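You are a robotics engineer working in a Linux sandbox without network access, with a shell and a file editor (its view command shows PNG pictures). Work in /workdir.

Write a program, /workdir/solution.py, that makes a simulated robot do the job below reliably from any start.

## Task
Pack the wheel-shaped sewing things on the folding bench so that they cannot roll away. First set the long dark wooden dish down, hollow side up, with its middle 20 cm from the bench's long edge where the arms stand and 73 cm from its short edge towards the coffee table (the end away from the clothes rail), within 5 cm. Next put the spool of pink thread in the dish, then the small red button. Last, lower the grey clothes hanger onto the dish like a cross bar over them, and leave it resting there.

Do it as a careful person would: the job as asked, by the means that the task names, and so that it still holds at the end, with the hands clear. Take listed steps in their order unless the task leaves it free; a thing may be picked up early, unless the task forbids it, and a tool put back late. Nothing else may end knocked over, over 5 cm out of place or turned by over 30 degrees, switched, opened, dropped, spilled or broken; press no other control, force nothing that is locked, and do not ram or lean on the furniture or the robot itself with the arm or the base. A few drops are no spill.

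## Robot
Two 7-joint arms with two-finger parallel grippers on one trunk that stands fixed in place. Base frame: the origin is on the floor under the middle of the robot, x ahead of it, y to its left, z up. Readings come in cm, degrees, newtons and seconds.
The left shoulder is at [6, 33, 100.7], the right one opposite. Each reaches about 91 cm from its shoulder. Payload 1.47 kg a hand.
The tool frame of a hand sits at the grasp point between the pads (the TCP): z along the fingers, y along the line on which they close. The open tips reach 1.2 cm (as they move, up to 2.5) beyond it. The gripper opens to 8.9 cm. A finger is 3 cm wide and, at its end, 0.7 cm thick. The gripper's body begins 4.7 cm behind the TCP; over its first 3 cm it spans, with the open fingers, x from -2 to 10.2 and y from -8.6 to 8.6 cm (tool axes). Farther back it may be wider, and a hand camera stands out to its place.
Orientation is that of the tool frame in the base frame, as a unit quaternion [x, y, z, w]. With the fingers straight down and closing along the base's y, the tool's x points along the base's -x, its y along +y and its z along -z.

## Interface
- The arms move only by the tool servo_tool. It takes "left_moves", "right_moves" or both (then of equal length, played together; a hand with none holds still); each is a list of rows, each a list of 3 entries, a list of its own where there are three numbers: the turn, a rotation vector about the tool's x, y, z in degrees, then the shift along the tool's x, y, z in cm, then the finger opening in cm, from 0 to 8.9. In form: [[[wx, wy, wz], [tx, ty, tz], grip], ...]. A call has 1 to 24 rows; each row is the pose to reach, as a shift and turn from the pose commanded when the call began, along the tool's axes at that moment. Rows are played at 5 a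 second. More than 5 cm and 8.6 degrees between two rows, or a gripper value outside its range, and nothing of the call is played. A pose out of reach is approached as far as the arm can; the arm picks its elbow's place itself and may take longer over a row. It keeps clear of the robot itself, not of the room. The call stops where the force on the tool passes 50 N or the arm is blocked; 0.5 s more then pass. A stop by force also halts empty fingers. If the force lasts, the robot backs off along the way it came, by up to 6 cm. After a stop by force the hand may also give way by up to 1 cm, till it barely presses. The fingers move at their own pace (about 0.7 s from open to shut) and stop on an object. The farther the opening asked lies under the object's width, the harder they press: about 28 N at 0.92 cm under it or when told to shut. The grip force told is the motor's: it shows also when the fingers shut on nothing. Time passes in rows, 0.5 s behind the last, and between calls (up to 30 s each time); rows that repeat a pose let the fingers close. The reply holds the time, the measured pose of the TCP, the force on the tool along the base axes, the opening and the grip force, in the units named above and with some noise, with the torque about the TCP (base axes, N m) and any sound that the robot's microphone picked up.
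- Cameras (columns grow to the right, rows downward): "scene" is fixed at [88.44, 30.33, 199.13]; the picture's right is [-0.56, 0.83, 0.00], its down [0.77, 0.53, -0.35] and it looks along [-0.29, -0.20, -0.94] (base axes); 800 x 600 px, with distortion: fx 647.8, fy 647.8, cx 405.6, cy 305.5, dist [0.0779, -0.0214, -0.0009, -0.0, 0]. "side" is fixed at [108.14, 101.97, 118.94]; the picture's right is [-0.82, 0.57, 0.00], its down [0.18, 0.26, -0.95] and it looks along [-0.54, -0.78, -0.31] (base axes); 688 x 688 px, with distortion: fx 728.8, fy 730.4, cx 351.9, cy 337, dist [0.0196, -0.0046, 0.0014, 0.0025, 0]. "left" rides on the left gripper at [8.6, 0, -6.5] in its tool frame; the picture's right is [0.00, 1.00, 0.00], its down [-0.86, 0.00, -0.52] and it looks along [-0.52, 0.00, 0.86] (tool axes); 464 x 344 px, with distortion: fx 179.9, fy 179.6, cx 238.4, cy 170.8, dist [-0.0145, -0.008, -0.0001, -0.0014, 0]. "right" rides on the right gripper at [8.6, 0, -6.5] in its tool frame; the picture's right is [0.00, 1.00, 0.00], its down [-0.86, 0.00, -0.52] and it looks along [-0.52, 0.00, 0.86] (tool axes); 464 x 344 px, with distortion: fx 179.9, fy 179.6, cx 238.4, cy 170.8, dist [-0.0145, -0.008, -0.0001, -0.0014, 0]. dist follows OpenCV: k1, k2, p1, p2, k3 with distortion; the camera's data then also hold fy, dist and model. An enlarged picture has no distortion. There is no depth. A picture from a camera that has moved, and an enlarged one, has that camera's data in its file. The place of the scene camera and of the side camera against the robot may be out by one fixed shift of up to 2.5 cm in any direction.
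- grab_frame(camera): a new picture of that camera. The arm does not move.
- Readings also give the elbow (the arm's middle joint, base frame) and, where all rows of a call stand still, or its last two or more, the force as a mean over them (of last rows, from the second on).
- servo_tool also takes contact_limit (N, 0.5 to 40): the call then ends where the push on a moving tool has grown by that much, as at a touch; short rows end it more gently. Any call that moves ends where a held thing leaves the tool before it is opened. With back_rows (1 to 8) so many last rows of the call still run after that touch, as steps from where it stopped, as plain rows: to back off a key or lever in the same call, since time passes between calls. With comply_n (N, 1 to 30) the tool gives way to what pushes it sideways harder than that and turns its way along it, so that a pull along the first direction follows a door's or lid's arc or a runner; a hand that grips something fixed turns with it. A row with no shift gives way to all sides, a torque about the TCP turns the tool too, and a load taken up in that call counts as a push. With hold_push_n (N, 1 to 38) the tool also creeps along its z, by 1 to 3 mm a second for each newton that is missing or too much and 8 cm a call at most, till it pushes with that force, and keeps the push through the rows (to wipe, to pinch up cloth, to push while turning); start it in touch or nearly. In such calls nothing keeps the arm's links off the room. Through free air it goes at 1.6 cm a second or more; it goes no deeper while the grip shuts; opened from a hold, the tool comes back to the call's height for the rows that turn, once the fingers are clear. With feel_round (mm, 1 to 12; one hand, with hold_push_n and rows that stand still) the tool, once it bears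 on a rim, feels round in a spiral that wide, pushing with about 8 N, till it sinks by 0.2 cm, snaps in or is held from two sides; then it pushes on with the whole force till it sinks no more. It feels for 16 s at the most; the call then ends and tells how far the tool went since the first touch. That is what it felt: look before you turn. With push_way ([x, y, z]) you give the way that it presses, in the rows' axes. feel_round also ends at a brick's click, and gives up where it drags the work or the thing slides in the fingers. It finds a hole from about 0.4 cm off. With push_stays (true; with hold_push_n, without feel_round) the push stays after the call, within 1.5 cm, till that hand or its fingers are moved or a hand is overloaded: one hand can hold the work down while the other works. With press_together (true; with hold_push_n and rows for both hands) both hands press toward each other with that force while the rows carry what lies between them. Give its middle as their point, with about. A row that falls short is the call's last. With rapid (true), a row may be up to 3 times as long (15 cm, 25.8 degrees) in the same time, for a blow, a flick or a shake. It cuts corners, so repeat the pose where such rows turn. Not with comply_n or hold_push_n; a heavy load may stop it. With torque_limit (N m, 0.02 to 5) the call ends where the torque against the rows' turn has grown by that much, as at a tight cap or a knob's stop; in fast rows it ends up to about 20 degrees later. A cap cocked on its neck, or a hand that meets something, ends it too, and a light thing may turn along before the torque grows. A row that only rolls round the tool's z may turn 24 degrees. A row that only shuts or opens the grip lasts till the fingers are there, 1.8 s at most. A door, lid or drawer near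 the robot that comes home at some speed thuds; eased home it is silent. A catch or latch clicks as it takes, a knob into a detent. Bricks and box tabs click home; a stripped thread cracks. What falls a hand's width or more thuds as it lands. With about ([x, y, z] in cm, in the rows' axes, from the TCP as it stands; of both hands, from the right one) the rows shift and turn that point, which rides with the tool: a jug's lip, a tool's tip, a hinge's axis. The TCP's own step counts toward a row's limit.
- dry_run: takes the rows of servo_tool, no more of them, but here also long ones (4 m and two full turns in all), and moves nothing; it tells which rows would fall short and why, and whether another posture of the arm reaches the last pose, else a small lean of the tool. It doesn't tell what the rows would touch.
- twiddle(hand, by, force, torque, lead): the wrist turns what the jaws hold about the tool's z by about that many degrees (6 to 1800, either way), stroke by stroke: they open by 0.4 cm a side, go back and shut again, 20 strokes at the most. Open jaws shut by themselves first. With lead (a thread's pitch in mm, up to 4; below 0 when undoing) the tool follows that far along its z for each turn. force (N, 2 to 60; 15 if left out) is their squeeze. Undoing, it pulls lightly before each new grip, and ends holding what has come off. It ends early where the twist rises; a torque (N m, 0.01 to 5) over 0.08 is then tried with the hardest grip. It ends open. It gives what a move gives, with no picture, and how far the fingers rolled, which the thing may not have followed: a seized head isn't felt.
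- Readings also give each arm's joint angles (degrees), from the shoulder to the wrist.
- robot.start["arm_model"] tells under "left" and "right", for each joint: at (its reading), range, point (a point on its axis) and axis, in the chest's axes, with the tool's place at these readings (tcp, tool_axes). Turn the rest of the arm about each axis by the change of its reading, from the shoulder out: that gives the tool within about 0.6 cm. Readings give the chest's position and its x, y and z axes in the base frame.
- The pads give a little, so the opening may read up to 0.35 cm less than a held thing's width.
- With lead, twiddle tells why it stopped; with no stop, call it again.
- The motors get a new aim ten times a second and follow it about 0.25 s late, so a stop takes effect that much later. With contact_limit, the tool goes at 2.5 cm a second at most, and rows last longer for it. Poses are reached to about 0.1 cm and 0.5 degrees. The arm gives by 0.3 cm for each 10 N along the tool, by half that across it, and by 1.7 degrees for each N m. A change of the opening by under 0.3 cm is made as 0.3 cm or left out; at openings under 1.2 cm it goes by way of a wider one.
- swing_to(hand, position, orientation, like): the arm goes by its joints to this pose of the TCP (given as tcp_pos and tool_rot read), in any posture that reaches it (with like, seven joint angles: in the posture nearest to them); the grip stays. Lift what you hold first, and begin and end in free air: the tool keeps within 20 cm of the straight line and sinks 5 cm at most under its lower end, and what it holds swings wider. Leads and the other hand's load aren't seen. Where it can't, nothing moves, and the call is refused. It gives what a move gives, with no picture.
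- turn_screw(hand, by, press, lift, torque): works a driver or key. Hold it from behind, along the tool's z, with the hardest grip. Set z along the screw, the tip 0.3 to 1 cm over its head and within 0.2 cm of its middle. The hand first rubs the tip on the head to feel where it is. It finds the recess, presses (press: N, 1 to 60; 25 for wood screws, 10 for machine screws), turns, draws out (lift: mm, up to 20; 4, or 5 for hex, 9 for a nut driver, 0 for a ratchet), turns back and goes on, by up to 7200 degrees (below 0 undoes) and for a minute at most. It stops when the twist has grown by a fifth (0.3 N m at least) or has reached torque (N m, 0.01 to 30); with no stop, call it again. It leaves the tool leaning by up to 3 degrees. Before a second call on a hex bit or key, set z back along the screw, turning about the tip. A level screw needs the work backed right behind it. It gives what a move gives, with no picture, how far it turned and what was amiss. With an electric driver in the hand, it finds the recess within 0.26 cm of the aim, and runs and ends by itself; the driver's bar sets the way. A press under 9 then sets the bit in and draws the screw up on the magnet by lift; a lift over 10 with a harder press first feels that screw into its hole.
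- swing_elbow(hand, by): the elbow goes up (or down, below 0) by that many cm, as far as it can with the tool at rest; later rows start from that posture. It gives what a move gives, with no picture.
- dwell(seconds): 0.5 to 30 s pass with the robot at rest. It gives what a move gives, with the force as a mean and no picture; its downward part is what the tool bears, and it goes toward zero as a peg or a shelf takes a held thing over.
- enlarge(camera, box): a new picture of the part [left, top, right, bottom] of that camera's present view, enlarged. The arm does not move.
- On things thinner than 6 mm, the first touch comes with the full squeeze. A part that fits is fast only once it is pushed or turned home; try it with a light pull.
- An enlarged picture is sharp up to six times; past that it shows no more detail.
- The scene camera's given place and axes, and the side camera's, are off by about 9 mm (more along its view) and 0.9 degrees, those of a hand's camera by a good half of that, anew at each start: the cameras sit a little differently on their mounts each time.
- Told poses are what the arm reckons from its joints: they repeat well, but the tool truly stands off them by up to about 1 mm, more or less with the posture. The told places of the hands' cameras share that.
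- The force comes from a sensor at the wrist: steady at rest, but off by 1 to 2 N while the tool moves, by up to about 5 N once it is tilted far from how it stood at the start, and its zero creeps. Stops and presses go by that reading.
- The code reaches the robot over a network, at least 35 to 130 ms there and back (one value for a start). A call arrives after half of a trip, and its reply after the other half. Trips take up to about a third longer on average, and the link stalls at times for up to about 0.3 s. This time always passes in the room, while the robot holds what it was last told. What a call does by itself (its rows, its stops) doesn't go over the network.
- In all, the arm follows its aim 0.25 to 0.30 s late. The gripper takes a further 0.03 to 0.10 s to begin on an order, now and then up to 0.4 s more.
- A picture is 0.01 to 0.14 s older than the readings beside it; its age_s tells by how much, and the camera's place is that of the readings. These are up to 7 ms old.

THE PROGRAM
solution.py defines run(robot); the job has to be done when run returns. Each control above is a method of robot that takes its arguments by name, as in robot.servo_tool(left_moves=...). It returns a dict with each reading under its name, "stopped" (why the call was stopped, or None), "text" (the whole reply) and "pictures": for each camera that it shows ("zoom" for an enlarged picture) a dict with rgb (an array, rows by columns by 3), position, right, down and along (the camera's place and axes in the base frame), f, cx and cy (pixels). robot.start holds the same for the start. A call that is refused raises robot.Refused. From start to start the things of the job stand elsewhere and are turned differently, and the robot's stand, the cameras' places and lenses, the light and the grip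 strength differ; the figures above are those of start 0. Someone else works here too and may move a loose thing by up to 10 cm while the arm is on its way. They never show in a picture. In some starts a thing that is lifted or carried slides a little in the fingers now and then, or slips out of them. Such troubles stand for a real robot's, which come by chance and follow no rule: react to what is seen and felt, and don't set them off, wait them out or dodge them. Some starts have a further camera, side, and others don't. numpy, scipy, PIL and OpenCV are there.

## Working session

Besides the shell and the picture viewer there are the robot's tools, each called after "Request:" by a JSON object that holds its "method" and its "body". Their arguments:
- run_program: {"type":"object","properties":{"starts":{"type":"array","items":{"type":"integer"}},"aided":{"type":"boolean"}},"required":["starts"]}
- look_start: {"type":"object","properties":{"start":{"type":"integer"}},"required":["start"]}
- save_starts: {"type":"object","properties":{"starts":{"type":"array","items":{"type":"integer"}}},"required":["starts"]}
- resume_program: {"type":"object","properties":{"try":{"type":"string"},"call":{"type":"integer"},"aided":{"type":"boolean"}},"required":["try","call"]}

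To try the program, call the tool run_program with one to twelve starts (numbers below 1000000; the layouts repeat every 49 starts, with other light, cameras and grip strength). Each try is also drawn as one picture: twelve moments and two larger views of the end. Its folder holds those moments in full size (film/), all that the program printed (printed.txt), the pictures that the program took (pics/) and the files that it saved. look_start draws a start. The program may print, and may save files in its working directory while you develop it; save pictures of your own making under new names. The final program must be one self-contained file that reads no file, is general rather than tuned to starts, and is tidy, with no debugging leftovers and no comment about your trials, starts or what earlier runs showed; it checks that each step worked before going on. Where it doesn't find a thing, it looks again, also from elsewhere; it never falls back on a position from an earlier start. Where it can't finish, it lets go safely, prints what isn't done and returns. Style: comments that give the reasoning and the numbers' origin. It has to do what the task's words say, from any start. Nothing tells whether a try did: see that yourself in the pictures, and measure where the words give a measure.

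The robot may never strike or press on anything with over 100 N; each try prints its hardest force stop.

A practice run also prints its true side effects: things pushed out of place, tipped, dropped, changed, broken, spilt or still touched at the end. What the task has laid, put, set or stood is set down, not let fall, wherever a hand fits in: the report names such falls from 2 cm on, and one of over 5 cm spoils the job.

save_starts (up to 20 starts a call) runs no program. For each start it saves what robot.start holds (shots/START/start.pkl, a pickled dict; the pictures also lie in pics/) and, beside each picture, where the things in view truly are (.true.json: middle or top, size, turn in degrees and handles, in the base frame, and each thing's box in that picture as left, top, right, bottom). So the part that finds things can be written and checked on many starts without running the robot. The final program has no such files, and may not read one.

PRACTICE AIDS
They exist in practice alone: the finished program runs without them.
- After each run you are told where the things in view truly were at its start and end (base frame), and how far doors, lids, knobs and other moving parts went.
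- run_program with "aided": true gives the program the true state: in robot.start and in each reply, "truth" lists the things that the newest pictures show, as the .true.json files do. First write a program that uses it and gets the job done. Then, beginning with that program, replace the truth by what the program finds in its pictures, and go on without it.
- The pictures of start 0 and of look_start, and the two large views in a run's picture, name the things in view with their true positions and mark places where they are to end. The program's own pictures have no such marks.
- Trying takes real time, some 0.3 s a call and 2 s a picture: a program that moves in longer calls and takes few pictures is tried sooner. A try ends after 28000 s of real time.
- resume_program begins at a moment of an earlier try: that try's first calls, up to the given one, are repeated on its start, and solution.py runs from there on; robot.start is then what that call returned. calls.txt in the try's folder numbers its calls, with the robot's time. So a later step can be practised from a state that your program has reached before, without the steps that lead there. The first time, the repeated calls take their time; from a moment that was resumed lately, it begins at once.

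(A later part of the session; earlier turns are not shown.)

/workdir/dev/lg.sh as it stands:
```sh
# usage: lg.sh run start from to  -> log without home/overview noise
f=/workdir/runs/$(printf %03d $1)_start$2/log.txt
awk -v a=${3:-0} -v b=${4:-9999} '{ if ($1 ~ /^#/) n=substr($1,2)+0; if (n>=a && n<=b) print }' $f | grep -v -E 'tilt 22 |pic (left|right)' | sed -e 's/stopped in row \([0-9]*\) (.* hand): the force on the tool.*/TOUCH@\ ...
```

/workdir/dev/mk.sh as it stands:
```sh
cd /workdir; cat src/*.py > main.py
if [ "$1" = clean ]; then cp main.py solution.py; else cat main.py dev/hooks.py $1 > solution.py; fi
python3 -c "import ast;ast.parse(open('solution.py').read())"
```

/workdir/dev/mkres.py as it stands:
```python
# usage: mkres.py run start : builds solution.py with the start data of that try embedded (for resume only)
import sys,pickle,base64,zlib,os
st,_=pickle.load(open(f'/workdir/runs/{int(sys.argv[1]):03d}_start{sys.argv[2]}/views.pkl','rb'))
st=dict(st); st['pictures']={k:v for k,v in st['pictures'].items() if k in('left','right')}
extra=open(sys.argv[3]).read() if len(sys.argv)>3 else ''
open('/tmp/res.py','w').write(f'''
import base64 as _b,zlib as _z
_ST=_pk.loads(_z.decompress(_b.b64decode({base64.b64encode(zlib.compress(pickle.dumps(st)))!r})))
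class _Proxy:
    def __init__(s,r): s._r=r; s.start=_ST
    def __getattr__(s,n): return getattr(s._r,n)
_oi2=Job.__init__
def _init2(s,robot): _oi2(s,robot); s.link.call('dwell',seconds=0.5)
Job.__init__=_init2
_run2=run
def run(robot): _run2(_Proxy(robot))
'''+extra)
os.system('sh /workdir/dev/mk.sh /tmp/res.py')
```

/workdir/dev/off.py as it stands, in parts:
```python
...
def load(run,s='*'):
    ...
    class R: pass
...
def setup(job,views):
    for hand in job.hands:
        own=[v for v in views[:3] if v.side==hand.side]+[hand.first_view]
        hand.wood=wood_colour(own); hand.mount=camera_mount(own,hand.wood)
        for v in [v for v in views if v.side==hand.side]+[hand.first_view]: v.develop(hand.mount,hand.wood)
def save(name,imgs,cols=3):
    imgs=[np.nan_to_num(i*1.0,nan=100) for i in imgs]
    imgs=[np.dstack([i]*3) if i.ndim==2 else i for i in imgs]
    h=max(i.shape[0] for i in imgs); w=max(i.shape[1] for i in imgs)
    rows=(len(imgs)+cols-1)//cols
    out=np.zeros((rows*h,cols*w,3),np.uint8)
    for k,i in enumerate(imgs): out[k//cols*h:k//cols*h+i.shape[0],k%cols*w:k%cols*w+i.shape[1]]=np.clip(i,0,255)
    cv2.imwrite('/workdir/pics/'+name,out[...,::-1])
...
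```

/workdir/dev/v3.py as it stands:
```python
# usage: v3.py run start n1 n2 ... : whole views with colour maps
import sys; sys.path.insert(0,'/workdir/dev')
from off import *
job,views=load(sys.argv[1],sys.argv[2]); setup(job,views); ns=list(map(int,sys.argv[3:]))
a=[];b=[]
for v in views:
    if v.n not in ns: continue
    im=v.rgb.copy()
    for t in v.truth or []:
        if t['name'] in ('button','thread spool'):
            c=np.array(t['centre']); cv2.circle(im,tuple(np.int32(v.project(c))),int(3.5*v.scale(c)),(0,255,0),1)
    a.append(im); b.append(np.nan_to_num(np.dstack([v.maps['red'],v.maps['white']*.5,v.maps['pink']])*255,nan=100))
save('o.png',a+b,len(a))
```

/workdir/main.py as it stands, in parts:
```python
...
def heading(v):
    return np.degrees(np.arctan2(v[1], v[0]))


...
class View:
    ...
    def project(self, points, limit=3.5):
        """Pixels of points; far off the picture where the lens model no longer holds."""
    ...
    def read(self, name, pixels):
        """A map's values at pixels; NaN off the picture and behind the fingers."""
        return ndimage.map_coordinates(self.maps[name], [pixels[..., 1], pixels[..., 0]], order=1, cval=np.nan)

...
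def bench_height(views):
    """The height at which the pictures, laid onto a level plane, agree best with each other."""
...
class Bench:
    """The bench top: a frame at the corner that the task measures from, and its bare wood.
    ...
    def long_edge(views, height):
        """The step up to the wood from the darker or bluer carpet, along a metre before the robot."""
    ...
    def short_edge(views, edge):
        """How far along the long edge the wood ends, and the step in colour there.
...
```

View /workdir/runs/016_start15/film.png

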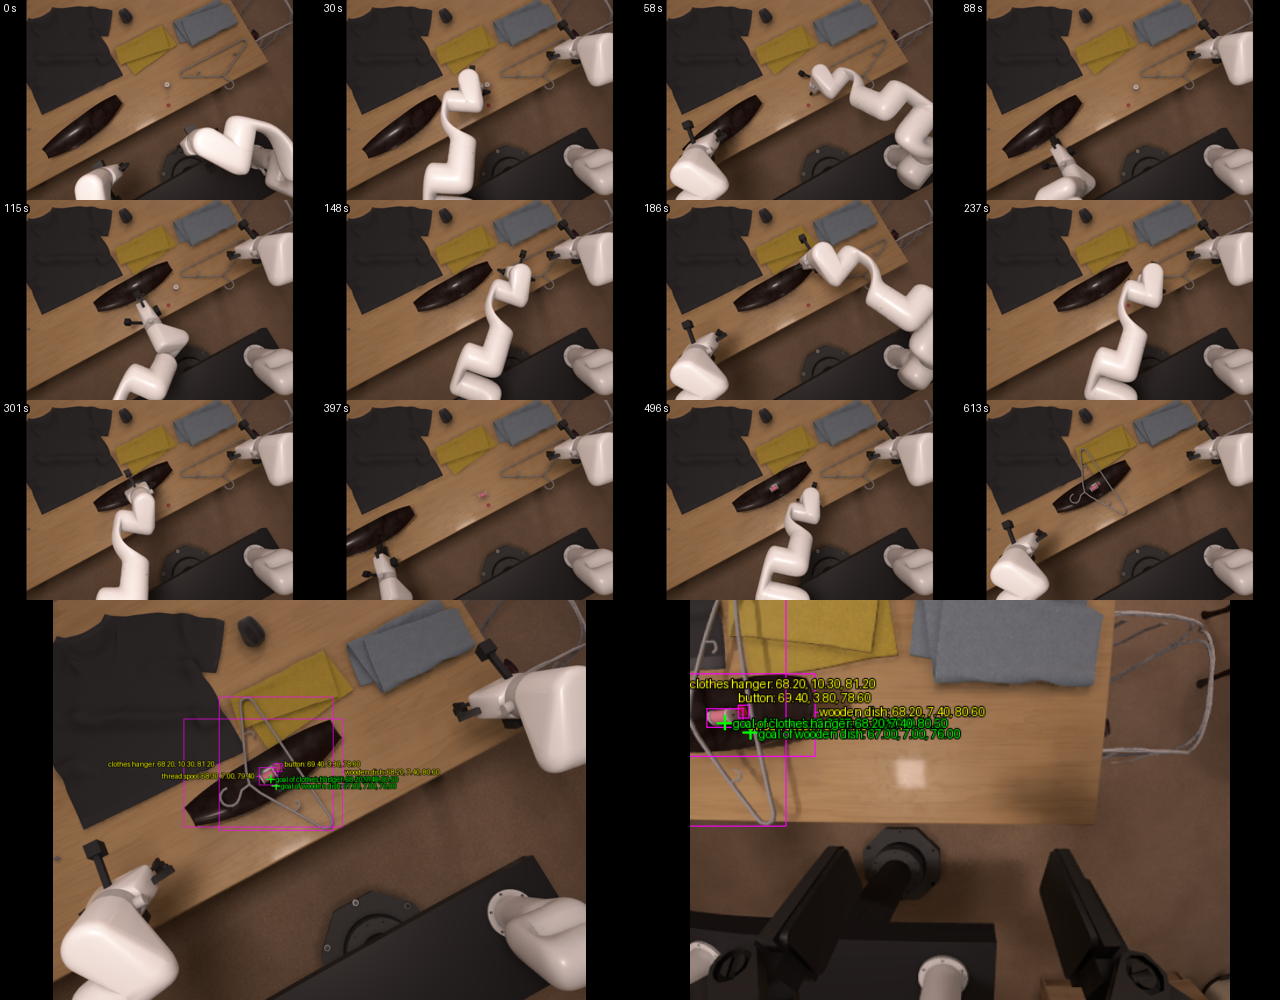

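```bash
cd /workdir && sh dev/lg.sh 14 14 155 175 | cut -c1-200; python3 dev/mkres.py 14 14
```

```text
    snap 102 met 0.66 shift [0.31, 1.14]
    snap 108 met 0.98 shift [0.29, 0.24]
FOUND (2.7s)
  dish [71.24, 7.68, 76.08] yaw 88.1 | err [-0.46, -0.22] z 80.6 yaw -92.0 tilt 0
  spool [71.46, 7.56, 80.33] yaw 0.0 ON sc 2.11 | err [-0.14, -0.04] z 80.3 yaw -48.0 tilt 9
  button [59.94, 14.71, 76.28] yaw 0.0 sc 1.47 | err [-0.16, -0.39] z 76.2 yaw 123.0 tilt 0
  hanger [58.96, -40.23, 76.43] yaw 90.2 tilt 0.0 raised False | err [-0.24, -0.23] z 76.4 yaw -90.0 tilt 90
PLAN (0.2s) button left cost 37 from [59.94, 14.71, 78.53] yaw 0 tilt 0 to [71.08, 2.76, 81.25] yaw -92 tilt 10 on True
   #156 t286.1 swing left [59.92, 14.63, 96.06] yaw -0 tilt 0 F[0.5, -0.3, 0.3] w8.88 q[18, 19, 1, 93, 0, 68, 19] 
   #157 t288.6 servo left [59.93, 14.82, 84.6] yaw -0 tilt 0 F[0.1, 0.0, 0.2] w3.73 q[18, 26, 1, 102, -1, 51, 19] 
  CHECK button [60.26, 14.98, 76.28] yaw 0.0 sc 0.72 | err [0.16, -0.12] z 76.2 yaw 123.0 tilt 0
   #159 t290.2 servo left [60.29, 14.99, 84.49] yaw 0 tilt 0 F[-0.1, -0.6, 0.1] w3.73 q[17, 27, 1, 102, -1, 51, 19] 
   #160 t295.5 servo left [60.26, 14.91, 78.47] yaw -0 tilt 0 F[0.2, -0.5, 0.6] w3.73 q[17, 33, 1, 103, -1, 44, 19] TOUCH@23
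   #161 t296.9 servo left [60.27, 14.91, 78.48] yaw -0 tilt 0 F[0.1, -0.3, 0.4] w3.73 q[17, 33, 1, 103, -1, 44, 19] 
   #162 t298.2 servo left [60.28, 14.89, 78.57] yaw 0 tilt 0 F[0.8, -0.6, 1.9] w2.15 q[17, 33, 1, 103, -1, 44, 19] 
   #163 t300.0 servo left [60.21, 14.96, 79.31] yaw 0 tilt 0 F[0.1, -0.4, 0.2] w2.15 q[17, 32, 1, 103, -1, 45, 19] held [-0.21, -0.05, 2.41] tilt 0 
   #164 t305.4 servo left [61.05, 3.64, 82.82] yaw -87 tilt 9 F[0.4, -0.2, -0.2] w2.15 q[6, 38, 24, 92, -8, 49, -57] held [-0.15, 0.04, 2.43] tilt 9 
   #165 t307.1 servo left [66.45, 2.93, 85.12] yaw -92 tilt 10 F[0.1, 0.1, -0.1] w1.25 q[8, 47, 24, 73, -9, 59, -63] held [-1.54, 3.61, 8.8] tilt 0 stopped in row 5 (left hand): the held thing left th
Looking again: the thing has left the fingers.
   #166 t309.1 servo left [66.49, 2.9, 90.16] yaw -92 tilt 10 F[0.0, 0.1, 0.0] w1.25 q[8, 45, 25, 68, -8, 66, -63] 
   #167 t310.8 servo left [66.41, 2.95, 96.04] yaw -92 tilt 10 F[0.1, -0.3, 0.0] w1.25 q[9, 43, 25, 61, -8, 74, -63] 
   #168 t312.5 servo left [66.43, 2.96, 96.03] yaw -92 tilt 10 F[0.3, -0.1, -0.2] w8.88 q[9, 43, 25, 61, -8, 75, -63] 
    snap 102 met 0.65 shift [0.29, 1.14]
    snap 108 met 0.99 shift [0.34, 0.25]
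FOUND (2.4s)
  dish [71.26, 7.67, 76.08] yaw 88.1 | err [-0.44, -0.23] z 80.6 yaw -92.0 tilt 0
  spool [71.49, 7.52, 80.33] yaw 0.0 ON sc 2.08 | err [-0.11, -0.08] z 80.3 yaw -48.0 tilt 9
  button [62.8, 2.56, 76.28] yaw 0.0 sc 0.88 | err [-0.0, -0.44] z 76.2 yaw 36.0 tilt 0
  hanger [58.98, -40.23, 76.43] yaw 90.2 tilt 0.0 raised False | err [-0.22, -0.23] z 76.4 yaw -90.0 tilt 90
PLAN (0.4s) spool left cost 3 from [71.29, 7.58, 81.53] yaw -15 tilt 5 to [59.8, 9.05, 79.43] yaw -15 tilt 5 on False
   #175 t324.3 swing left [69.44, 8.24, 96.07] yaw -15 tilt 5 F[0.2, -0.4, 0.1] w8.88 q[21, 41, 2, 60, -2, 74, 7] 
```

Request:
{"method": "resume_program", "body": {"try": "014_start14", "call": 168, "aided": true}}

```text
start 14: the program ran to its end; ended at 444 s after 67 calls; force stops 0; side effects: none; picture: runs/017_start14/film.png
truly, at the start (base frame, cm): wooden dish middle [70.2, 28.8, 80.6], turned -81.0 degrees; front of the bench top [65.0, 0.0, 76.0], turned -90.0 degrees; thread spool middle [66.4, -5.5, 78.1], turned -40.0 degrees; button middle [57.4, 4.6, 76.2], turned -97.0 degrees; clothes hanger middle [59.2, -40.0, 76.4], turned -90.0 degrees
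truly, at the end (base frame, cm): wooden dish middle [71.8, 7.8, 80.6], turned -91.0 degrees; front of the bench top [65.0, 0.0, 76.0], turned -90.0 degrees; thread spool middle [71.8, 7.6, 80.3], turned -47.0 degrees; button middle [71.8, 4.9, 78.5], turned 89.0 degrees; clothes hanger middle [71.8, 10.4, 81.2], turned 178.0 degrees
B H => Done
```

```bash
cd /workdir && sh dev/mk.sh && ls -la solution.py
```

```text
-rw-r--r-- 1 agent agent 79190 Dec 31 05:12 solution.py
```

Request:
{"method": "run_program", "body": {"starts": [49,52,54,55,56,70,50,51,53,57,58,59], "aided": true}}

```text
start 49: the program ran to its end; ended at 296 s after 156 calls; force stops 0; side effects: none; picture: runs/018_start49/film.png
truly, at the start (base frame, cm): wooden dish middle [65.6, 50.9, 80.6], turned -90.0 degrees; front of the bench top [65.0, 0.0, 76.0], turned -90.0 degrees; thread spool middle [69.3, 10.6, 78.1], turned 26.0 degrees; button middle [63.0, 8.0, 76.2], turned 135.0 degrees; clothes hanger middle [59.2, -40.0, 76.4], turned -90.0 degrees
truly, at the end (base frame, cm): wooden dish middle [72.1, 7.0, 80.6], turned -88.0 degrees; front of the bench top [65.0, 0.0, 76.0], turned -90.0 degrees; thread spool middle [72.2, 6.8, 80.3], turned -4.0 degrees; button middle [71.3, 4.1, 78.5], turned 90.0 degrees; clothes hanger middle [72.1, 9.6, 81.2], turned -179.0 degrees
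s b D S B H => Done

start 52: the program ran to its end; ended at 261 s after 135 calls; force stops 0; side effects: none; picture: runs/018_start52/film.png
truly, at the start (base frame, cm): wooden dish middle [63.5, 36.2, 80.6], turned -97.0 degrees; front of the bench top [60.0, 5.0, 76.0], turned -90.0 degrees; thread spool middle [53.0, 5.1, 78.1], turned 121.0 degrees; button middle [66.3, 4.3, 76.2], turned 173.0 degrees; clothes hanger middle [54.2, -35.0, 76.4], turned -90.0 degrees
truly, at the end (base frame, cm): wooden dish middle [67.4, 12.4, 80.6], turned -87.0 degrees; front of the bench top [60.0, 5.0, 76.0], turned -90.0 degrees; thread spool middle [67.6, 12.4, 80.2], turned 125.0 degrees; button middle [68.0, 9.9, 78.5], turned -112.0 degrees; clothes hanger middle [67.2, 15.2, 81.2], turned -176.0 degrees; guest towel middle [83.5, -40.8, 76.8], its own corners [[79.7, -22.8, 76.5], [75.8, -51.7, 76.3], [87.1, -58.4, 76.3], [91.3, -29.8, 77.7]], 41% lying open
b D S B H => Done

start 54: the program ran to its end; ended at 231 s after 125 calls; force stops 0; side effects: none; picture: runs/018_start54/film.png
truly, at the start (base frame, cm): wooden dish middle [66.9, 28.9, 80.6], turned 106.0 degrees; front of the bench top [65.0, 0.0, 76.0], turned -90.0 degrees; thread spool middle [60.9, 3.1, 78.1], turned -160.0 degrees; button middle [55.2, 2.6, 76.2], turned -8.0 degrees; clothes hanger middle [59.2, -40.0, 76.4], turned -90.0 degrees
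truly, at the end (base frame, cm): wooden dish middle [72.4, 7.7, 80.6], turned 88.0 degrees; front of the bench top [65.0, 0.0, 76.0], turned -90.0 degrees; thread spool middle [72.5, 7.7, 80.3], turned -157.0 degrees; button middle [72.9, 5.0, 78.5], turned 44.0 degrees; clothes hanger middle [72.5, 10.4, 81.2], turned 178.0 degrees
s [the spool has been moved] D S B H => Done

start 55: the program ran to its end; ended at 290 s after 146 calls; force stops 0; side effects: none; picture: runs/018_start55/film.png
truly, at the start (base frame, cm): wooden dish middle [67.2, 53.9, 80.6], turned 95.0 degrees; front of the bench top [65.0, 0.0, 76.0], turned -90.0 degrees; thread spool middle [65.6, 7.6, 78.1], turned -129.0 degrees; button middle [62.0, 2.4, 76.2], turned 87.0 degrees; clothes hanger middle [59.2, -40.0, 76.4], turned -90.0 degrees
truly, at the end (base frame, cm): wooden dish middle [72.0, 7.2, 80.6], turned 91.0 degrees; front of the bench top [65.0, 0.0, 76.0], turned -90.0 degrees; thread spool middle [72.1, 7.0, 80.3], turned 177.0 degrees; button middle [72.9, 4.4, 78.5], turned 165.0 degrees; clothes hanger middle [72.0, 10.0, 81.2], turned -178.0 degrees
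s D S [the spool is no longer where it was] S B H => Done

start 56: the program ran to its end; ended at 249 s after 133 calls; force stops 0; side effects: none; picture: runs/018_start56/film.png
truly, at the start (base frame, cm): wooden dish middle [75.0, 24.3, 80.6], turned -90.0 degrees; front of the bench top [70.0, 5.0, 76.0], turned -90.0 degrees; thread spool middle [78.6, -5.9, 78.1], turned 134.0 degrees; button middle [60.0, -1.9, 76.2], turned -52.0 degrees; clothes hanger middle [64.2, -35.0, 76.4], turned -90.0 degrees
truly, at the end (base frame, cm): wooden dish middle [77.2, 12.3, 80.6], turned -88.0 degrees; front of the bench top [70.0, 5.0, 76.0], turned -90.0 degrees; thread spool middle [77.4, 12.1, 80.3], turned 139.0 degrees; button middle [78.2, 9.5, 78.5], turned -40.0 degrees; clothes hanger middle [77.0, 15.6, 81.2], turned -178.0 degrees
s D S B H => Done

start 70: the program ran to its end; ended at 361 s after 204 calls; force stops 0; side effects: thread on the floor; picture: runs/018_start70/film.png
truly, at the start (base frame, cm): wooden dish middle [70.0, 14.1, 80.6], turned -90.0 degrees; front of the bench top [65.0, 0.0, 76.0], turned -90.0 degrees; thread spool middle [65.4, -10.6, 78.1], turned -54.0 degrees; button middle [59.6, 6.9, 76.2], turned -140.0 degrees; clothes hanger middle [59.2, -40.0, 76.4], turned -90.0 degrees
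truly, at the end (base frame, cm): wooden dish middle [70.2, 23.0, 80.6], turned -92.0 degrees; front of the bench top [65.0, 0.0, 76.0], turned -90.0 degrees; thread spool middle [37.6, 15.7, 2.2], turned 63.0 degrees; button middle [59.9, 1.1, 76.2], turned -110.0 degrees; clothes hanger middle [59.2, -40.0, 76.4], turned -90.0 degrees
s b D S [the thing has left the fingers] d d d => Stopped, for there is no way to move the dish. Not in place

start 50: the program ran to its end; ended at 43 s after 25 calls; force stops 0; side effects: none; picture: runs/018_start50/film.png
truly, at the start (base frame, cm): wooden dish middle [56.6, 35.8, 80.6], turned -111.0 degrees; front of the bench top [60.0, 5.0, 76.0], turned -90.0 degrees; thread spool middle [57.1, 9.7, 78.1], turned 44.0 degrees; button middle [57.1, 2.9, 76.2], turned -138.0 degrees; clothes hanger middle [54.2, -35.0, 76.4], turned -90.0 degrees
truly, at the end (base frame, cm): wooden dish middle [56.6, 35.8, 80.6], turned -111.0 degrees; front of the bench top [60.0, 5.0, 76.0], turned -90.0 degrees; thread spool middle [57.1, 9.7, 78.1], turned 44.0 degrees; button middle [57.1, 2.9, 76.2], turned -138.0 degrees; clothes hanger middle [54.2, -35.0, 76.4], turned -90.0 degrees; guest towel middle [83.5, -40.8, 76.8], its own corners [[79.7, -22.8, 76.5], [75.8, -51.7, 76.3], [87.1, -58.4, 76.3], [91.3, -29.8, 77.7]], 41% lying open
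 => Stopped, for the bench's edges are nowhere plain to see. Not in place

start 51: the program ran to its end; ended at 220 s after 114 calls; force stops 0; side effects: none; picture: runs/018_start51/film.png
truly, at the start (base frame, cm): wooden dish middle [56.0, 42.8, 80.6], turned -106.0 degrees; front of the bench top [60.0, -5.0, 76.0], turned -90.0 degrees; thread spool middle [57.4, -4.2, 78.1], turned -44.0 degrees; button middle [50.6, 5.9, 76.2], turned -32.0 degrees; clothes hanger middle [54.2, -45.0, 76.4], turned -90.0 degrees
truly, at the end (base frame, cm): wooden dish middle [67.3, 2.8, 80.6], turned -88.0 degrees; front of the bench top [60.0, -5.0, 76.0], turned -90.0 degrees; thread spool middle [67.4, 2.8, 80.3], turned -57.0 degrees; button middle [67.4, -1.5, 78.7], turned 15.0 degrees; clothes hanger middle [67.4, 5.8, 81.2], turned -177.0 degrees
D S B H => Done

start 53: the program ran to its end; ended at 323 s after 171 calls; force stops 0; side effects: none; picture: runs/018_start53/film.png
truly, at the start (base frame, cm): wooden dish middle [62.3, 22.8, 80.6], turned 95.0 degrees; front of the bench top [65.0, 0.0, 76.0], turned -90.0 degrees; thread spool middle [69.8, -2.8, 78.1], turned 62.0 degrees; button middle [64.7, -5.1, 76.2], turned -167.0 degrees; clothes hanger middle [59.2, -40.0, 76.4], turned -90.0 degrees
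truly, at the end (base frame, cm): wooden dish middle [72.4, 7.8, 80.6], turned 88.0 degrees; front of the bench top [65.0, 0.0, 76.0], turned -90.0 degrees; thread spool middle [72.4, 7.9, 80.3], turned 33.0 degrees; button middle [73.0, 5.5, 78.4], turned 166.0 degrees; clothes hanger middle [72.5, 10.5, 81.2], turned 178.0 degrees
s b [the fingers did not close on the button] b D S B H => Done

start 57: the program ran to its end; ended at 262 s after 133 calls; force stops 0; side effects: none; picture: runs/018_start57/film.png
truly, at the start (base frame, cm): wooden dish middle [60.3, 36.4, 80.6], turned 104.0 degrees; front of the bench top [60.0, 0.0, 76.0], turned -90.0 degrees; thread spool middle [67.2, -5.5, 78.1], turned -101.0 degrees; button middle [49.4, 10.0, 76.2], turned 16.0 degrees; clothes hanger middle [54.2, -40.0, 76.4], turned -90.0 degrees
truly, at the end (base frame, cm): wooden dish middle [68.1, 7.0, 80.6], turned 94.0 degrees; front of the bench top [60.0, 0.0, 76.0], turned -90.0 degrees; thread spool middle [68.0, 7.2, 80.3], turned -96.0 degrees; button middle [69.3, 2.7, 78.7], turned -39.0 degrees; clothes hanger middle [68.0, 10.2, 81.3], turned -175.0 degrees
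s D S B H => Done

start 58: the program ran to its end; ended at 277 s after 145 calls; force stops 0; side effects: none; picture: runs/018_start58/film.png
truly, at the start (base frame, cm): wooden dish middle [66.7, 30.1, 80.6], turned -99.0 degrees; front of the bench top [60.0, -5.0, 76.0], turned -90.0 degrees; thread spool middle [59.8, -8.4, 78.1], turned 137.0 degrees; button middle [53.0, 19.9, 76.2], turned -90.0 degrees; clothes hanger middle [54.2, -45.0, 76.4], turned -90.0 degrees
truly, at the end (base frame, cm): wooden dish middle [67.4, 2.3, 80.6], turned -89.0 degrees; front of the bench top [60.0, -5.0, 76.0], turned -90.0 degrees; thread spool middle [67.3, 2.1, 80.3], turned 159.0 degrees; button middle [67.4, -0.6, 78.5], turned -37.0 degrees; clothes hanger middle [67.4, 5.1, 81.2], turned -179.0 degrees
s D S [the spool is no longer where it was] S B H => Done

start 59: the program ran to its end; ended at 258 s after 134 calls; force stops 0; side effects: none; picture: runs/018_start59/film.png
truly, at the start (base frame, cm): wooden dish middle [69.9, 45.3, 80.6], turned 85.0 degrees; front of the bench top [65.0, -5.0, 76.0], turned -90.0 degrees; thread spool middle [64.6, 5.3, 78.1], turned -139.0 degrees; button middle [58.0, 22.1, 76.2], turned -90.0 degrees; clothes hanger middle [59.2, -45.0, 76.4], turned -90.0 degrees
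truly, at the end (base frame, cm): wooden dish middle [72.5, 2.5, 80.6], turned 89.0 degrees; front of the bench top [65.0, -5.0, 76.0], turned -90.0 degrees; thread spool middle [72.5, 2.3, 80.3], turned -155.0 degrees; button middle [73.4, -0.2, 78.5], turned -89.0 degrees; clothes hanger middle [72.6, 4.9, 81.2], turned 179.0 degrees
s D S B H => Done
```

```bash
cd /workdir && ls runs | tail -13 && sh dev/lg.sh 18 70 88 112 | cut -c1-220
```

```text
017_start14
018_start49
018_start50
018_start51
018_start52
018_start53
018_start54
018_start55
018_start56
018_start57
018_start58
018_start59
018_start70
   #88 t158.4 servo left [61.16, -6.68, 85.82] yaw -15 tilt 20 F[0.0, 0.2, -0.6] w4.61 q[38, 35, -1, 93, -13, 34, 32] 
   #89 t163.2 servo left [61.15, -6.72, 79.81] yaw -15 tilt 20 F[-0.4, 0.0, 0.2] w4.61 q[38, 41, -2, 94, -14, 27, 33] 
   #90 t164.5 servo left [61.15, -6.74, 79.8] yaw -15 tilt 20 F[-0.3, 0.1, 0.1] w2.72 q[38, 41, -2, 94, -14, 27, 33] 
   #91 t166.2 servo left [61.15, -6.73, 80.78] yaw -15 tilt 20 F[0.1, -0.3, -0.5] w2.72 q[38, 40, -1, 94, -13, 28, 33] held [0.19, 0.15, 1.86] tilt 0 
   #92 t169.2 servo left [65.11, 8.5, 86.03] yaw -16 tilt 20 F[0.1, -0.2, -0.3] w1.8 q[20, 27, 4, 106, -8, 27, 12] held [-7.58, 8.65, 6.47] tilt 90 stopped in row 13 (left hand): the held thing left the tool; t
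Looking again: the thing has left the fingers.
      ~~ thread spool [58.0, 1.5, 77.4] yaw -166.0 tilt 90 -> [37.6, 15.7, 2.2] yaw 63.0 tilt 180
   #93 t171.1 servo left [65.05, 8.48, 91.08] yaw -16 tilt 20 F[0.4, 0.0, -0.6] w1.8 q[19, 23, 4, 104, -7, 34, 12] 
   #94 t172.7 servo left [65.11, 8.5, 96.19] yaw -16 tilt 20 F[-0.3, 0.1, -0.3] w1.8 q[19, 19, 5, 100, -6, 41, 10] 
   #95 t174.3 servo left [65.12, 8.51, 96.2] yaw -16 tilt 20 F[-0.1, 0.2, -0.3] w8.84 q[19, 19, 5, 100, -6, 41, 10] 
    snap 102 met 0.95 shift [0.3, 1.68]
   #102 t184.4 swing left [65.45, 12.27, 103.61] yaw -0 tilt 15 F[-0.2, 0.0, 0.1] w8.84 q[20, 19, 1, 86, -6, 62, 23] 
   #105 t188.2 swing right [65.38, -11.78, 103.41] yaw 0 tilt 15 F[0.8, -0.2, -0.4] w8.87 q[21, 19, 0, 85, -6, 62, 24] 
   #108 t193.3 swing left [48.68, 11.98, 95.34] yaw 0 tilt 55 F[-0.8, -0.3, -0.4] w8.87 q[50, 4, 3, 143, 81, -42, -40] 
   #111 t199.5 swing right [48.67, -11.76, 95.04] yaw -0 tilt 55 F[2.0, -0.2, -1.1] w8.87 q[50, 5, 4, 144, 80, -42, -39] 
```

```bash
cd /workdir && cat dev/b2.py; cat runs/018_start50/log.txt | grep -v swing | cut -c1-200; python3 dev/v3.py 18 50 3 4 6
```

```text
import sys; sys.path.insert(0,'/workdir/dev')
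from off import *
import json,re
for d in sorted(sum([glob.glob(f'/workdir/runs/{int(r):03d}_*') for r in sys.argv[1:]],[])):
    run,s=re.search(r'(\d+)_start(\d+)',d).groups(); s=int(s)
    job,views=load(run,s); setup(job,views); v=views[:3]
    T={}
    for f in glob.glob(f'/workdir/shots/{s%49}/pics/*.true.json'):
        for t in json.load(open(f))['things']: T[t['name']]=t
    X0,Y0=T['front of the bench']['top'][:2] if T else (0,0)
    h=bench_height(v+[hand.first_view for hand in job.hands])
    b0=Bench(v,h); b=Bench(v,76.)
    e,met=b.long_edge(v,76.); end,step=b.short_edge(v,e)
    g=b.frame((20,73,0))
    along = np.arange(0, -110, -0.25)
    strip = e(np.stack(np.meshgrid(np.arange(2, 24, 0.5), along, [0.0]), -1).reshape(len(along), -1, 3))
    seen = np.ma.masked_invalid(np.hstack([view.read("bluish", view.project(strip)) for view in v]))
    c=np.ma.median(seen, axis=1).filled(np.nan); i=int(-end*4)
    print(run,s,'h',h,b0.plain,b.plain,'met %.2f step %.3f'%(met,step),'goal err',np.round(g[:2]-[X0+7,Y0+7],2),'yaw %.2f'%heading(b.frame.R[:,0]),'in',np.round([np.nanmin(c[i-80:i-4]),np.nanmax(c[i-80:i-4])],3),'out',np.round([np.nanmin(c[i+4:]),np.nanmedian(c[i+4:i+24])],3),'seen to',along[np.isfinite(c)].min())
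   #3 pic left
   #4 pic right
   #6 pic right
    snap 90 met 0.96 shift [0.06, 0.0]
    snap 90 met 0.96 shift [0.08, 0.08]
   #9 pic left
   #12 pic right
   #15 pic left
   #18 pic right
   #21 pic left
   #24 pic right
Stopped, for the bench's edges are nowhere plain to see. Not in place: dish, spool, button, hanger
```

View /workdir/pics/o.png

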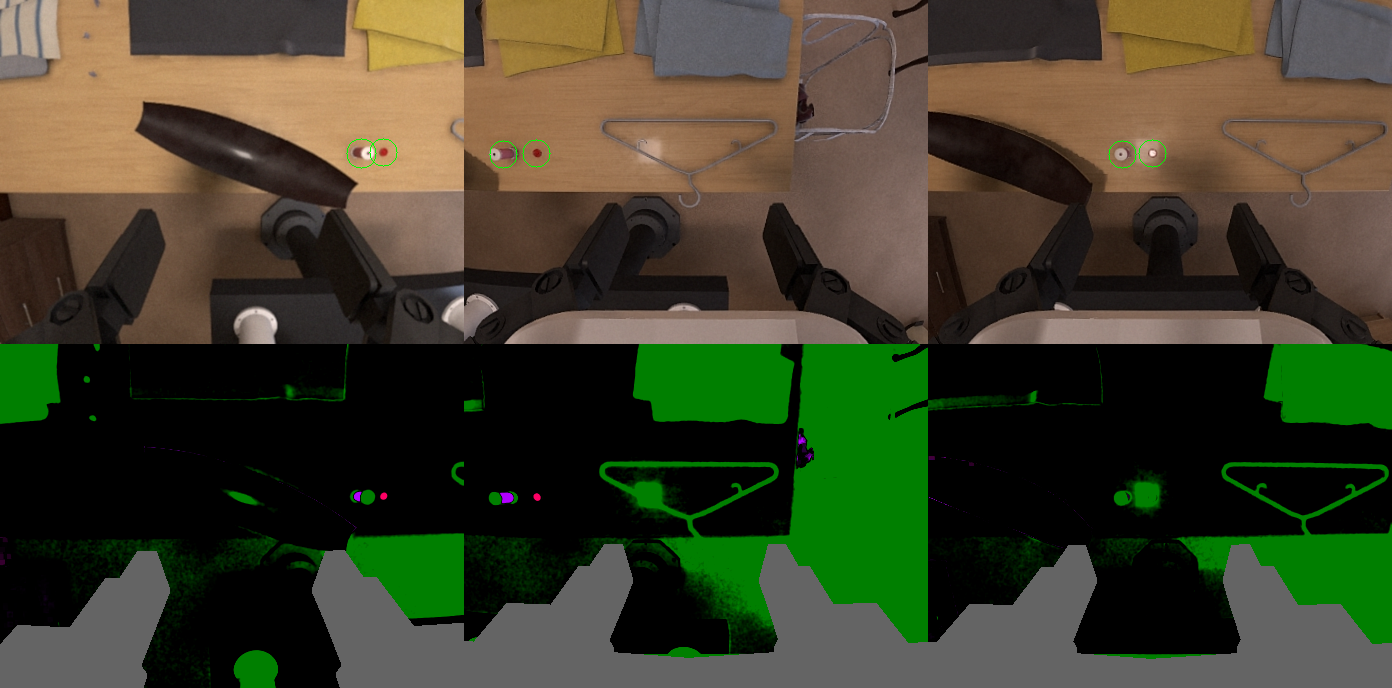

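```bash
cd /workdir && python3 dev/b2.py 15 18 2>&1 | cut -c1-200
```

```text
015 14 h 76.5 True True met 0.69 step 0.056 goal err [-0.25  0.5 ] yaw 0.00 in [-0.     0.009] out [0.054 0.066] seen to -96.75
015 15 h 75.75 True True met 0.67 step 0.062 goal err [0.25 0.25] yaw 0.00 in [-0.004  0.011] out [0.071 0.072] seen to -96.5
015 23 h 75.5 True True met 0.67 step 0.051 goal err [0.75 0.  ] yaw 0.00 in [-0.012  0.004] out [0.054 0.061] seen to -96.5
015 25 h 77.25 True True met 0.69 step 0.055 goal err [-0.25  0.75] yaw 0.00 in [-0.009  0.005] out [0.057 0.065] seen to -96.25
015 27 h 76.0 True True met 0.64 step 0.060 goal err [0.19 0.42] yaw 0.50 in [-0.004  0.002] out [0.057 0.07 ] seen to -95.0
015 28 h 76.5 True True met 0.72 step 0.063 goal err [0.25 0.75] yaw 0.00 in [0.005 0.016] out [0.07  0.073] seen to -97.5
015 29 h 76.5 True True met 0.60 step 0.044 goal err [-0.25  0.25] yaw 0.00 in [-0.014 -0.005] out [0.035 0.054] seen to -95.5
015 30 h 77.0 True True met 0.72 step 0.056 goal err [-0.25  0.75] yaw 0.00 in [0.002 0.012] out [0.049 0.066] seen to -96.25
015 31 h 76.0 True True met 0.73 step 0.074 goal err [0.25 0.5 ] yaw 0.00 in [0.008 0.016] out [0.079 0.084] seen to -97.5
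015 32 h 76.25 True True met 0.70 step 0.056 goal err [-0.25  0.5 ] yaw 0.00 in [-0.005  0.002] out [0.064 0.067] seen to -94.5
015 34 h 76.5 True True met 0.69 step 0.061 goal err [0.25 0.5 ] yaw 0.00 in [-0.003  0.005] out [0.059 0.072] seen to -98.25
015 35 h 76.0 True True met 0.77 step 0.062 goal err [0.25 0.75] yaw 0.00 in [-0.006  0.012] out [0.063 0.072] seen to -97.0
018 49 h 76.25 True True met 0.73 step 0.066 goal err [0.25 0.  ] yaw 0.00 in [-0.002  0.006] out [0.074 0.076] seen to -95.75
Traceback (most recent call last):
  File "/workdir/dev/b2.py", line 19, in <module>
    print(run,s,'h',h,b0.plain,b.plain,'met %.2f step %.3f'%(met,step),'goal err',np.round(g[:2]-[X0+7,Y0+7],2),'yaw %.2f'%heading(b.frame.R[:,0]),'in',np.round([np.nanmin(c[i-80:i-4]),np.nanmax(c[i-8
                                                                                                                                                                  ~~~~~~~~~^^^^^^^^^^^^^
ValueError: zero-size array to reduction operation fmin which has no identity
```

```bash
cd /workdir && cat > dev/b3.py <<'E'
import sys; sys.path.insert(0,'/workdir/dev')
from off import *
job,views=load(sys.argv[1],sys.argv[2]); setup(job,views); v=views[:3]
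print('wood',[h.wood for h in job.hands])
h=bench_height(v+[hand.first_view for hand in job.hands]); print('h',h)
e,met=Bench.long_edge(v,76.); print(e.p,heading(e.R[:,0]),met,Bench.short_edge(v,e))
along = np.arange(0, -110, -2.)
strip = e(np.stack(np.meshgrid(np.arange(2, 24, 0.5), along, [0.0]), -1).reshape(len(along), -1, 3))
np.set_printoptions(precision=3,suppress=True,linewidth=220)
for view in v:
    print(np.ma.median(np.ma.masked_invalid(view.read("bluish", view.project(strip))),axis=1).filled(np.nan))
    print('light',np.ma.median(np.ma.masked_invalid(view.read("light", view.project(strip))),axis=1).filled(np.nan))
save('o.png',[128+1000*x.maps['bluish'] for x in v]+[255*x.maps['wood'] for x in v])
E
python3 dev/b3.py 18 50
```

```text
wood [array([192., 149., 100.], dtype=float32), array([146., 109.,  71.], dtype=float32)]
h 76.5
[47.75  0.   76.  ] 0.0 0.40809584 (np.float64(-17.0), np.float32(0.004739087))
[0.016 0.019 0.018 0.018 0.021 0.021 0.021 0.025 0.025 0.028 0.028   nan   nan   nan   nan   nan   nan   nan   nan   nan   nan   nan   nan   nan   nan   nan   nan   nan   nan   nan   nan   nan   nan   nan   nan   nan
   nan   nan   nan   nan   nan   nan   nan   nan   nan   nan   nan   nan   nan   nan   nan   nan   nan   nan   nan]
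light [1.071 1.067 1.073 1.077 1.068 1.065 1.061 1.045 1.033 1.04  1.043   nan   nan   nan   nan   nan   nan   nan   nan   nan   nan   nan   nan   nan   nan   nan   nan   nan   nan   nan   nan   nan   nan   nan   nan   nan
   nan   nan   nan   nan   nan   nan   nan   nan   nan   nan   nan   nan   nan   nan   nan   nan   nan   nan   nan]
[0.02  0.026 0.025 0.025 0.028 0.032 0.034 0.039 0.044 0.047 0.051 0.06  0.06  0.06  0.061 0.049 0.052 0.046 0.039 0.037 0.034 0.034 0.03  0.033 0.031 0.03  0.031 0.033 0.035 0.039 0.04  0.142 0.135 0.137 0.138 0.136
 0.139 0.142 0.142 0.146 0.148 0.15  0.154 0.155 0.155 0.156 0.157 0.156 0.16  0.166   nan   nan   nan   nan   nan]
light [1.078 1.083 1.084 1.089 1.083 1.083 1.075 1.061 1.055 1.039 1.035 1.047 1.051 1.066 1.052 1.033 1.011 0.993 0.984 0.974 0.963 0.954 0.933 0.897 0.867 0.826 0.798 0.787 0.806 0.848 0.812 0.644 0.678 0.714 0.732 0.737
 0.746 0.757 0.759 0.763 0.771 0.766 0.787 0.778 0.777 0.775 0.781 0.787 0.83  0.893   nan   nan   nan   nan   nan]
[0.043 0.037 0.033 0.027 0.028 0.027 0.026 0.026 0.023 0.023 0.021 0.024 0.027 0.026 0.025 0.026 0.025 0.024 0.029 0.033 0.033 0.03  0.034 0.036 0.035 0.034 0.04  0.036 0.038 0.043 0.042   nan   nan   nan   nan   nan
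   nan   nan   nan   nan   nan   nan   nan   nan   nan   nan   nan   nan   nan   nan   nan   nan   nan   nan   nan]
light [1.014 0.977 0.946 0.918 0.909 0.895 0.892 0.83  0.842 0.872 0.892 0.901 0.905 0.918 0.915 0.914 0.905 0.895 0.889 0.895 0.887 0.877 0.879 0.867 0.861 0.863 0.86  0.863 0.866 0.876 0.866   nan   nan   nan   nan   nan
   nan   nan   nan   nan   nan   nan   nan   nan   nan   nan   nan   nan   nan   nan   nan   nan   nan   nan   nan]
```

View /workdir/pics/o.png

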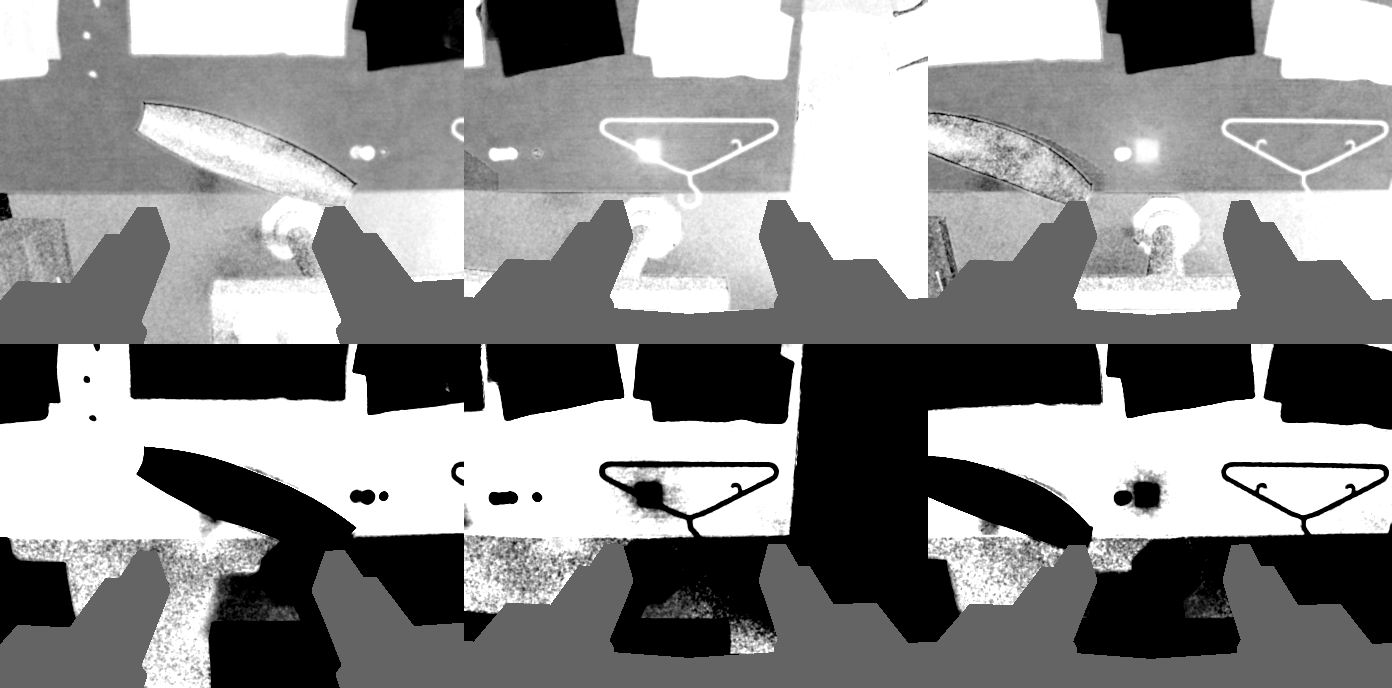

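```bash
cd /workdir && for f in $(grep -l "left the fingers" runs/*/log.txt); do echo "== $f"; grep -B3 -A1 "Looking again: the thing has left" $f | grep -v Looking | sed -e 's/q\[[^]]*\]//; s/F\[[^]]*\]//; s/ (.* hand): the held.*//' | cut -c1-170; done; echo; ls -d runs/0{10,11,12,13,14,15,18}_* | wc -l
```

```text
== runs/010_start0/log.txt
   #88 t152.9 servo left [60.35, 49.88, 80.32] yaw 91 tilt 61  w0.88  
   #89 t155.6 servo left [60.23, 49.86, 83.44] yaw 91 tilt 73  w0.84  held [0.71, 3.02, 5.23] tilt 3 
   #90 t158.1 servo left [62.53, 35.39, 83.65] yaw 91 tilt 74  w0.0  held [9.2, -0.91, 7.51] tilt 0 stopped in row 10
   #91 t159.9 servo left [59.66, 35.32, 84.54] yaw 91 tilt 74  w0.0  
== runs/011_start18/log.txt
   #90 t174.9 servo left [55.89, -0.85, 79.44] yaw -15 tilt 5  w2.72  
   #91 t176.6 servo left [55.91, -0.86, 80.41] yaw -15 tilt 5  w2.72  held [0.08, -0.01, 1.32] tilt 0 
   #92 t178.7 servo left [59.0, 6.98, 85.21] yaw -14 tilt 5  w1.8  held [-2.42, 12.99, 7.6] tilt 90 stopped in row 7
   #93 t180.7 servo left [58.98, 6.95, 90.26] yaw -14 tilt 5  w1.8  
--
   #130 t248.6 servo left [56.15, 12.93, 78.52] yaw -15 tilt 0  w2.16  
   #131 t250.4 servo left [56.15, 12.94, 79.88] yaw -15 tilt 0  w2.16  held [-0.26, 0.01, 2.38] tilt 0 
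   #132 t253.6 servo left [63.18, 6.07, 84.6] yaw -58 tilt 0  w1.2  held [1.8, -4.06, 6.31] tilt 12 stopped in row 13
   #133 t255.6 servo left [63.21, 6.05, 89.58] yaw -58 tilt 0  w1.2  
== runs/013_start1/log.txt
   #92 t184.5 servo left [57.09, 2.77, 78.53] yaw 15 tilt 0  w2.16  
   #93 t186.7 servo left [57.01, 2.85, 81.49] yaw 15 tilt 0  w2.16  held [0.0, -0.06, 2.39] tilt 0 
   #94 t189.8 servo left [61.39, 4.77, 85.77] yaw -30 tilt 0  w1.24  held [2.3, -7.55, 7.25] tilt 8 stopped in row 13
   #95 t191.8 servo left [61.39, 4.8, 90.75] yaw -30 tilt 0  w1.24  
== runs/013_start18/log.txt
   #105 t200.3 servo left [55.96, 1.01, 78.54] yaw 0 tilt 0  w2.2  
   #106 t202.1 servo left [56.01, 1.05, 79.51] yaw 0 tilt 0  w2.2  held [-0.12, -0.05, 2.41] tilt 0 
   #107 t203.8 servo left [57.91, 1.32, 83.9] yaw -16 tilt 0  w1.16  held [-1.45, -0.49, 7.69] tilt 0 stopped in row 6
   #108 t206.0 servo left [57.93, 1.3, 88.9] yaw -16 tilt 0  w1.16  
== runs/014_start13/log.txt
   #43 t86.3 servo left [74.6, 0.94, 78.86] yaw -30 tilt 15  w2.15  
   #44 t87.7 servo left [74.62, 0.96, 79.59] yaw -30 tilt 15  w2.12  held [-0.95, -0.01, 2.53] tilt 2 
   #45 t89.6 servo left [71.57, 0.91, 79.82] yaw -9 tilt 15  w1.0  held [0.04, 1.73, 3.78] tilt 0 stopped in row 7
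   #46 t91.6 servo left [71.62, 0.89, 84.82] yaw -9 tilt 15  w1.0  
--
   #85 t163.4 servo left [69.65, 38.17, 80.16] yaw 90 tilt 61  w0.93  
   #86 t165.8 servo left [69.62, 38.26, 83.38] yaw 90 tilt 72  w0.93  held [-0.26, 3.06, 5.19] tilt 1 
   #87 t170.6 servo left [71.67, 7.8, 83.69] yaw 90 tilt 73  w0.0  held [2.22, -0.44, 7.06] tilt 3 stopped in row 19
      ~~ wooden dish [78.3, 10.0, 81.2] yaw -75.0 tilt 3 -> [77.9, 9.9, 80.6] yaw -74.0 tilt 0
== runs/014_start14/log.txt
   #64 t118.3 servo left [57.46, 4.37, 78.55] yaw -30 tilt 0  w2.21  
   #65 t119.9 servo left [57.4, 4.39, 79.3] yaw -30 tilt 0  w2.21  held [-0.15, -0.05, 2.4] tilt 0 
   #66 t122.8 servo left [58.51, 8.56, 79.41] yaw -71 tilt 0  w1.19  held [1.1, 0.92, 3.22] tilt 0 stopped in row 13
   #67 t124.9 servo left [58.51, 8.57, 84.43] yaw -71 tilt 0  w1.19  
--
   #163 t300.0 servo left [60.21, 14.96, 79.31] yaw 0 tilt 0  w2.15  held [-0.21, -0.05, 2.41] tilt 0 
   #164 t305.4 servo left [61.05, 3.64, 82.82] yaw -87 tilt 9  w2.15  held [-0.15, 0.04, 2.43] tilt 9 
   #165 t307.1 servo left [66.45, 2.93, 85.12] yaw -92 tilt 10  w1.25  held [-1.54, 3.61, 8.8] tilt 0 stopped in row 5
   #166 t309.1 servo left [66.49, 2.9, 90.16] yaw -92 tilt 10  w1.25  
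== runs/014_start15/log.txt
   #81 t159.9 servo left [55.56, -20.66, 79.6] yaw -45 tilt 15  w2.73  
   #82 t161.6 servo left [55.56, -20.64, 80.67] yaw -45 tilt 15  w2.73  held [0.37, 0.01, 1.62] tilt 0 
   #83 t164.5 servo left [56.89, -2.73, 80.53] yaw -33 tilt 15  w1.83  held [7.71, -3.12, 5.36] tilt 90 stopped in row 11
      ~~ thread spool [66.0, -5.0, 77.4] yaw 30.0 tilt 90 -> [67.2, -4.3, 77.4] yaw 31.0 tilt 90
== runs/015_start30/log.txt
   #56 t106.5 servo left [66.45, 31.14, 80.17] yaw 84 tilt 61  w0.91  
   #57 t109.0 servo left [66.37, 31.31, 83.3] yaw 85 tilt 71  w0.87  held [-0.25, 3.01, 5.2] tilt 2 
   #58 t113.1 servo left [66.26, 2.89, 83.68] yaw 90 tilt 73  w0.0  held [2.55, -0.85, 7.93] tilt 0 stopped in row 18
   #59 t115.1 servo left [61.43, 2.8, 85.16] yaw 90 tilt 73  w0.0  
== runs/016_start15/log.txt
   #154 t498.9 servo left [51.67, -5.14, 78.56] yaw -45 tilt 0  w2.15  
   #155 t500.5 servo left [51.58, -5.08, 79.27] yaw -45 tilt 0  w2.15  held [-0.11, 0.0, 2.37] tilt 0 
   #156 t503.9 servo left [60.28, 0.94, 84.54] yaw -87 tilt 10  w1.21  held [-0.54, 2.17, 8.36] tilt 0 stopped in row 14
   #157 t505.9 servo left [60.32, 0.95, 89.56] yaw -87 tilt 10  w1.21  
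== runs/018_start70/log.txt
   #90 t164.5 servo left [61.15, -6.74, 79.8] yaw -15 tilt 20  w2.72  
   #91 t166.2 servo left [61.15, -6.73, 80.78] yaw -15 tilt 20  w2.72  held [0.19, 0.15, 1.86] tilt 0 
   #92 t169.2 servo left [65.11, 8.5, 86.03] yaw -16 tilt 20  w1.8  held [-7.58, 8.65, 6.47] tilt 90 stopped in row 13
      ~~ thread spool [58.0, 1.5, 77.4] yaw -166.0 tilt 90 -> [37.6, 15.7, 2.2] yaw 63.0 tilt 180

57
```

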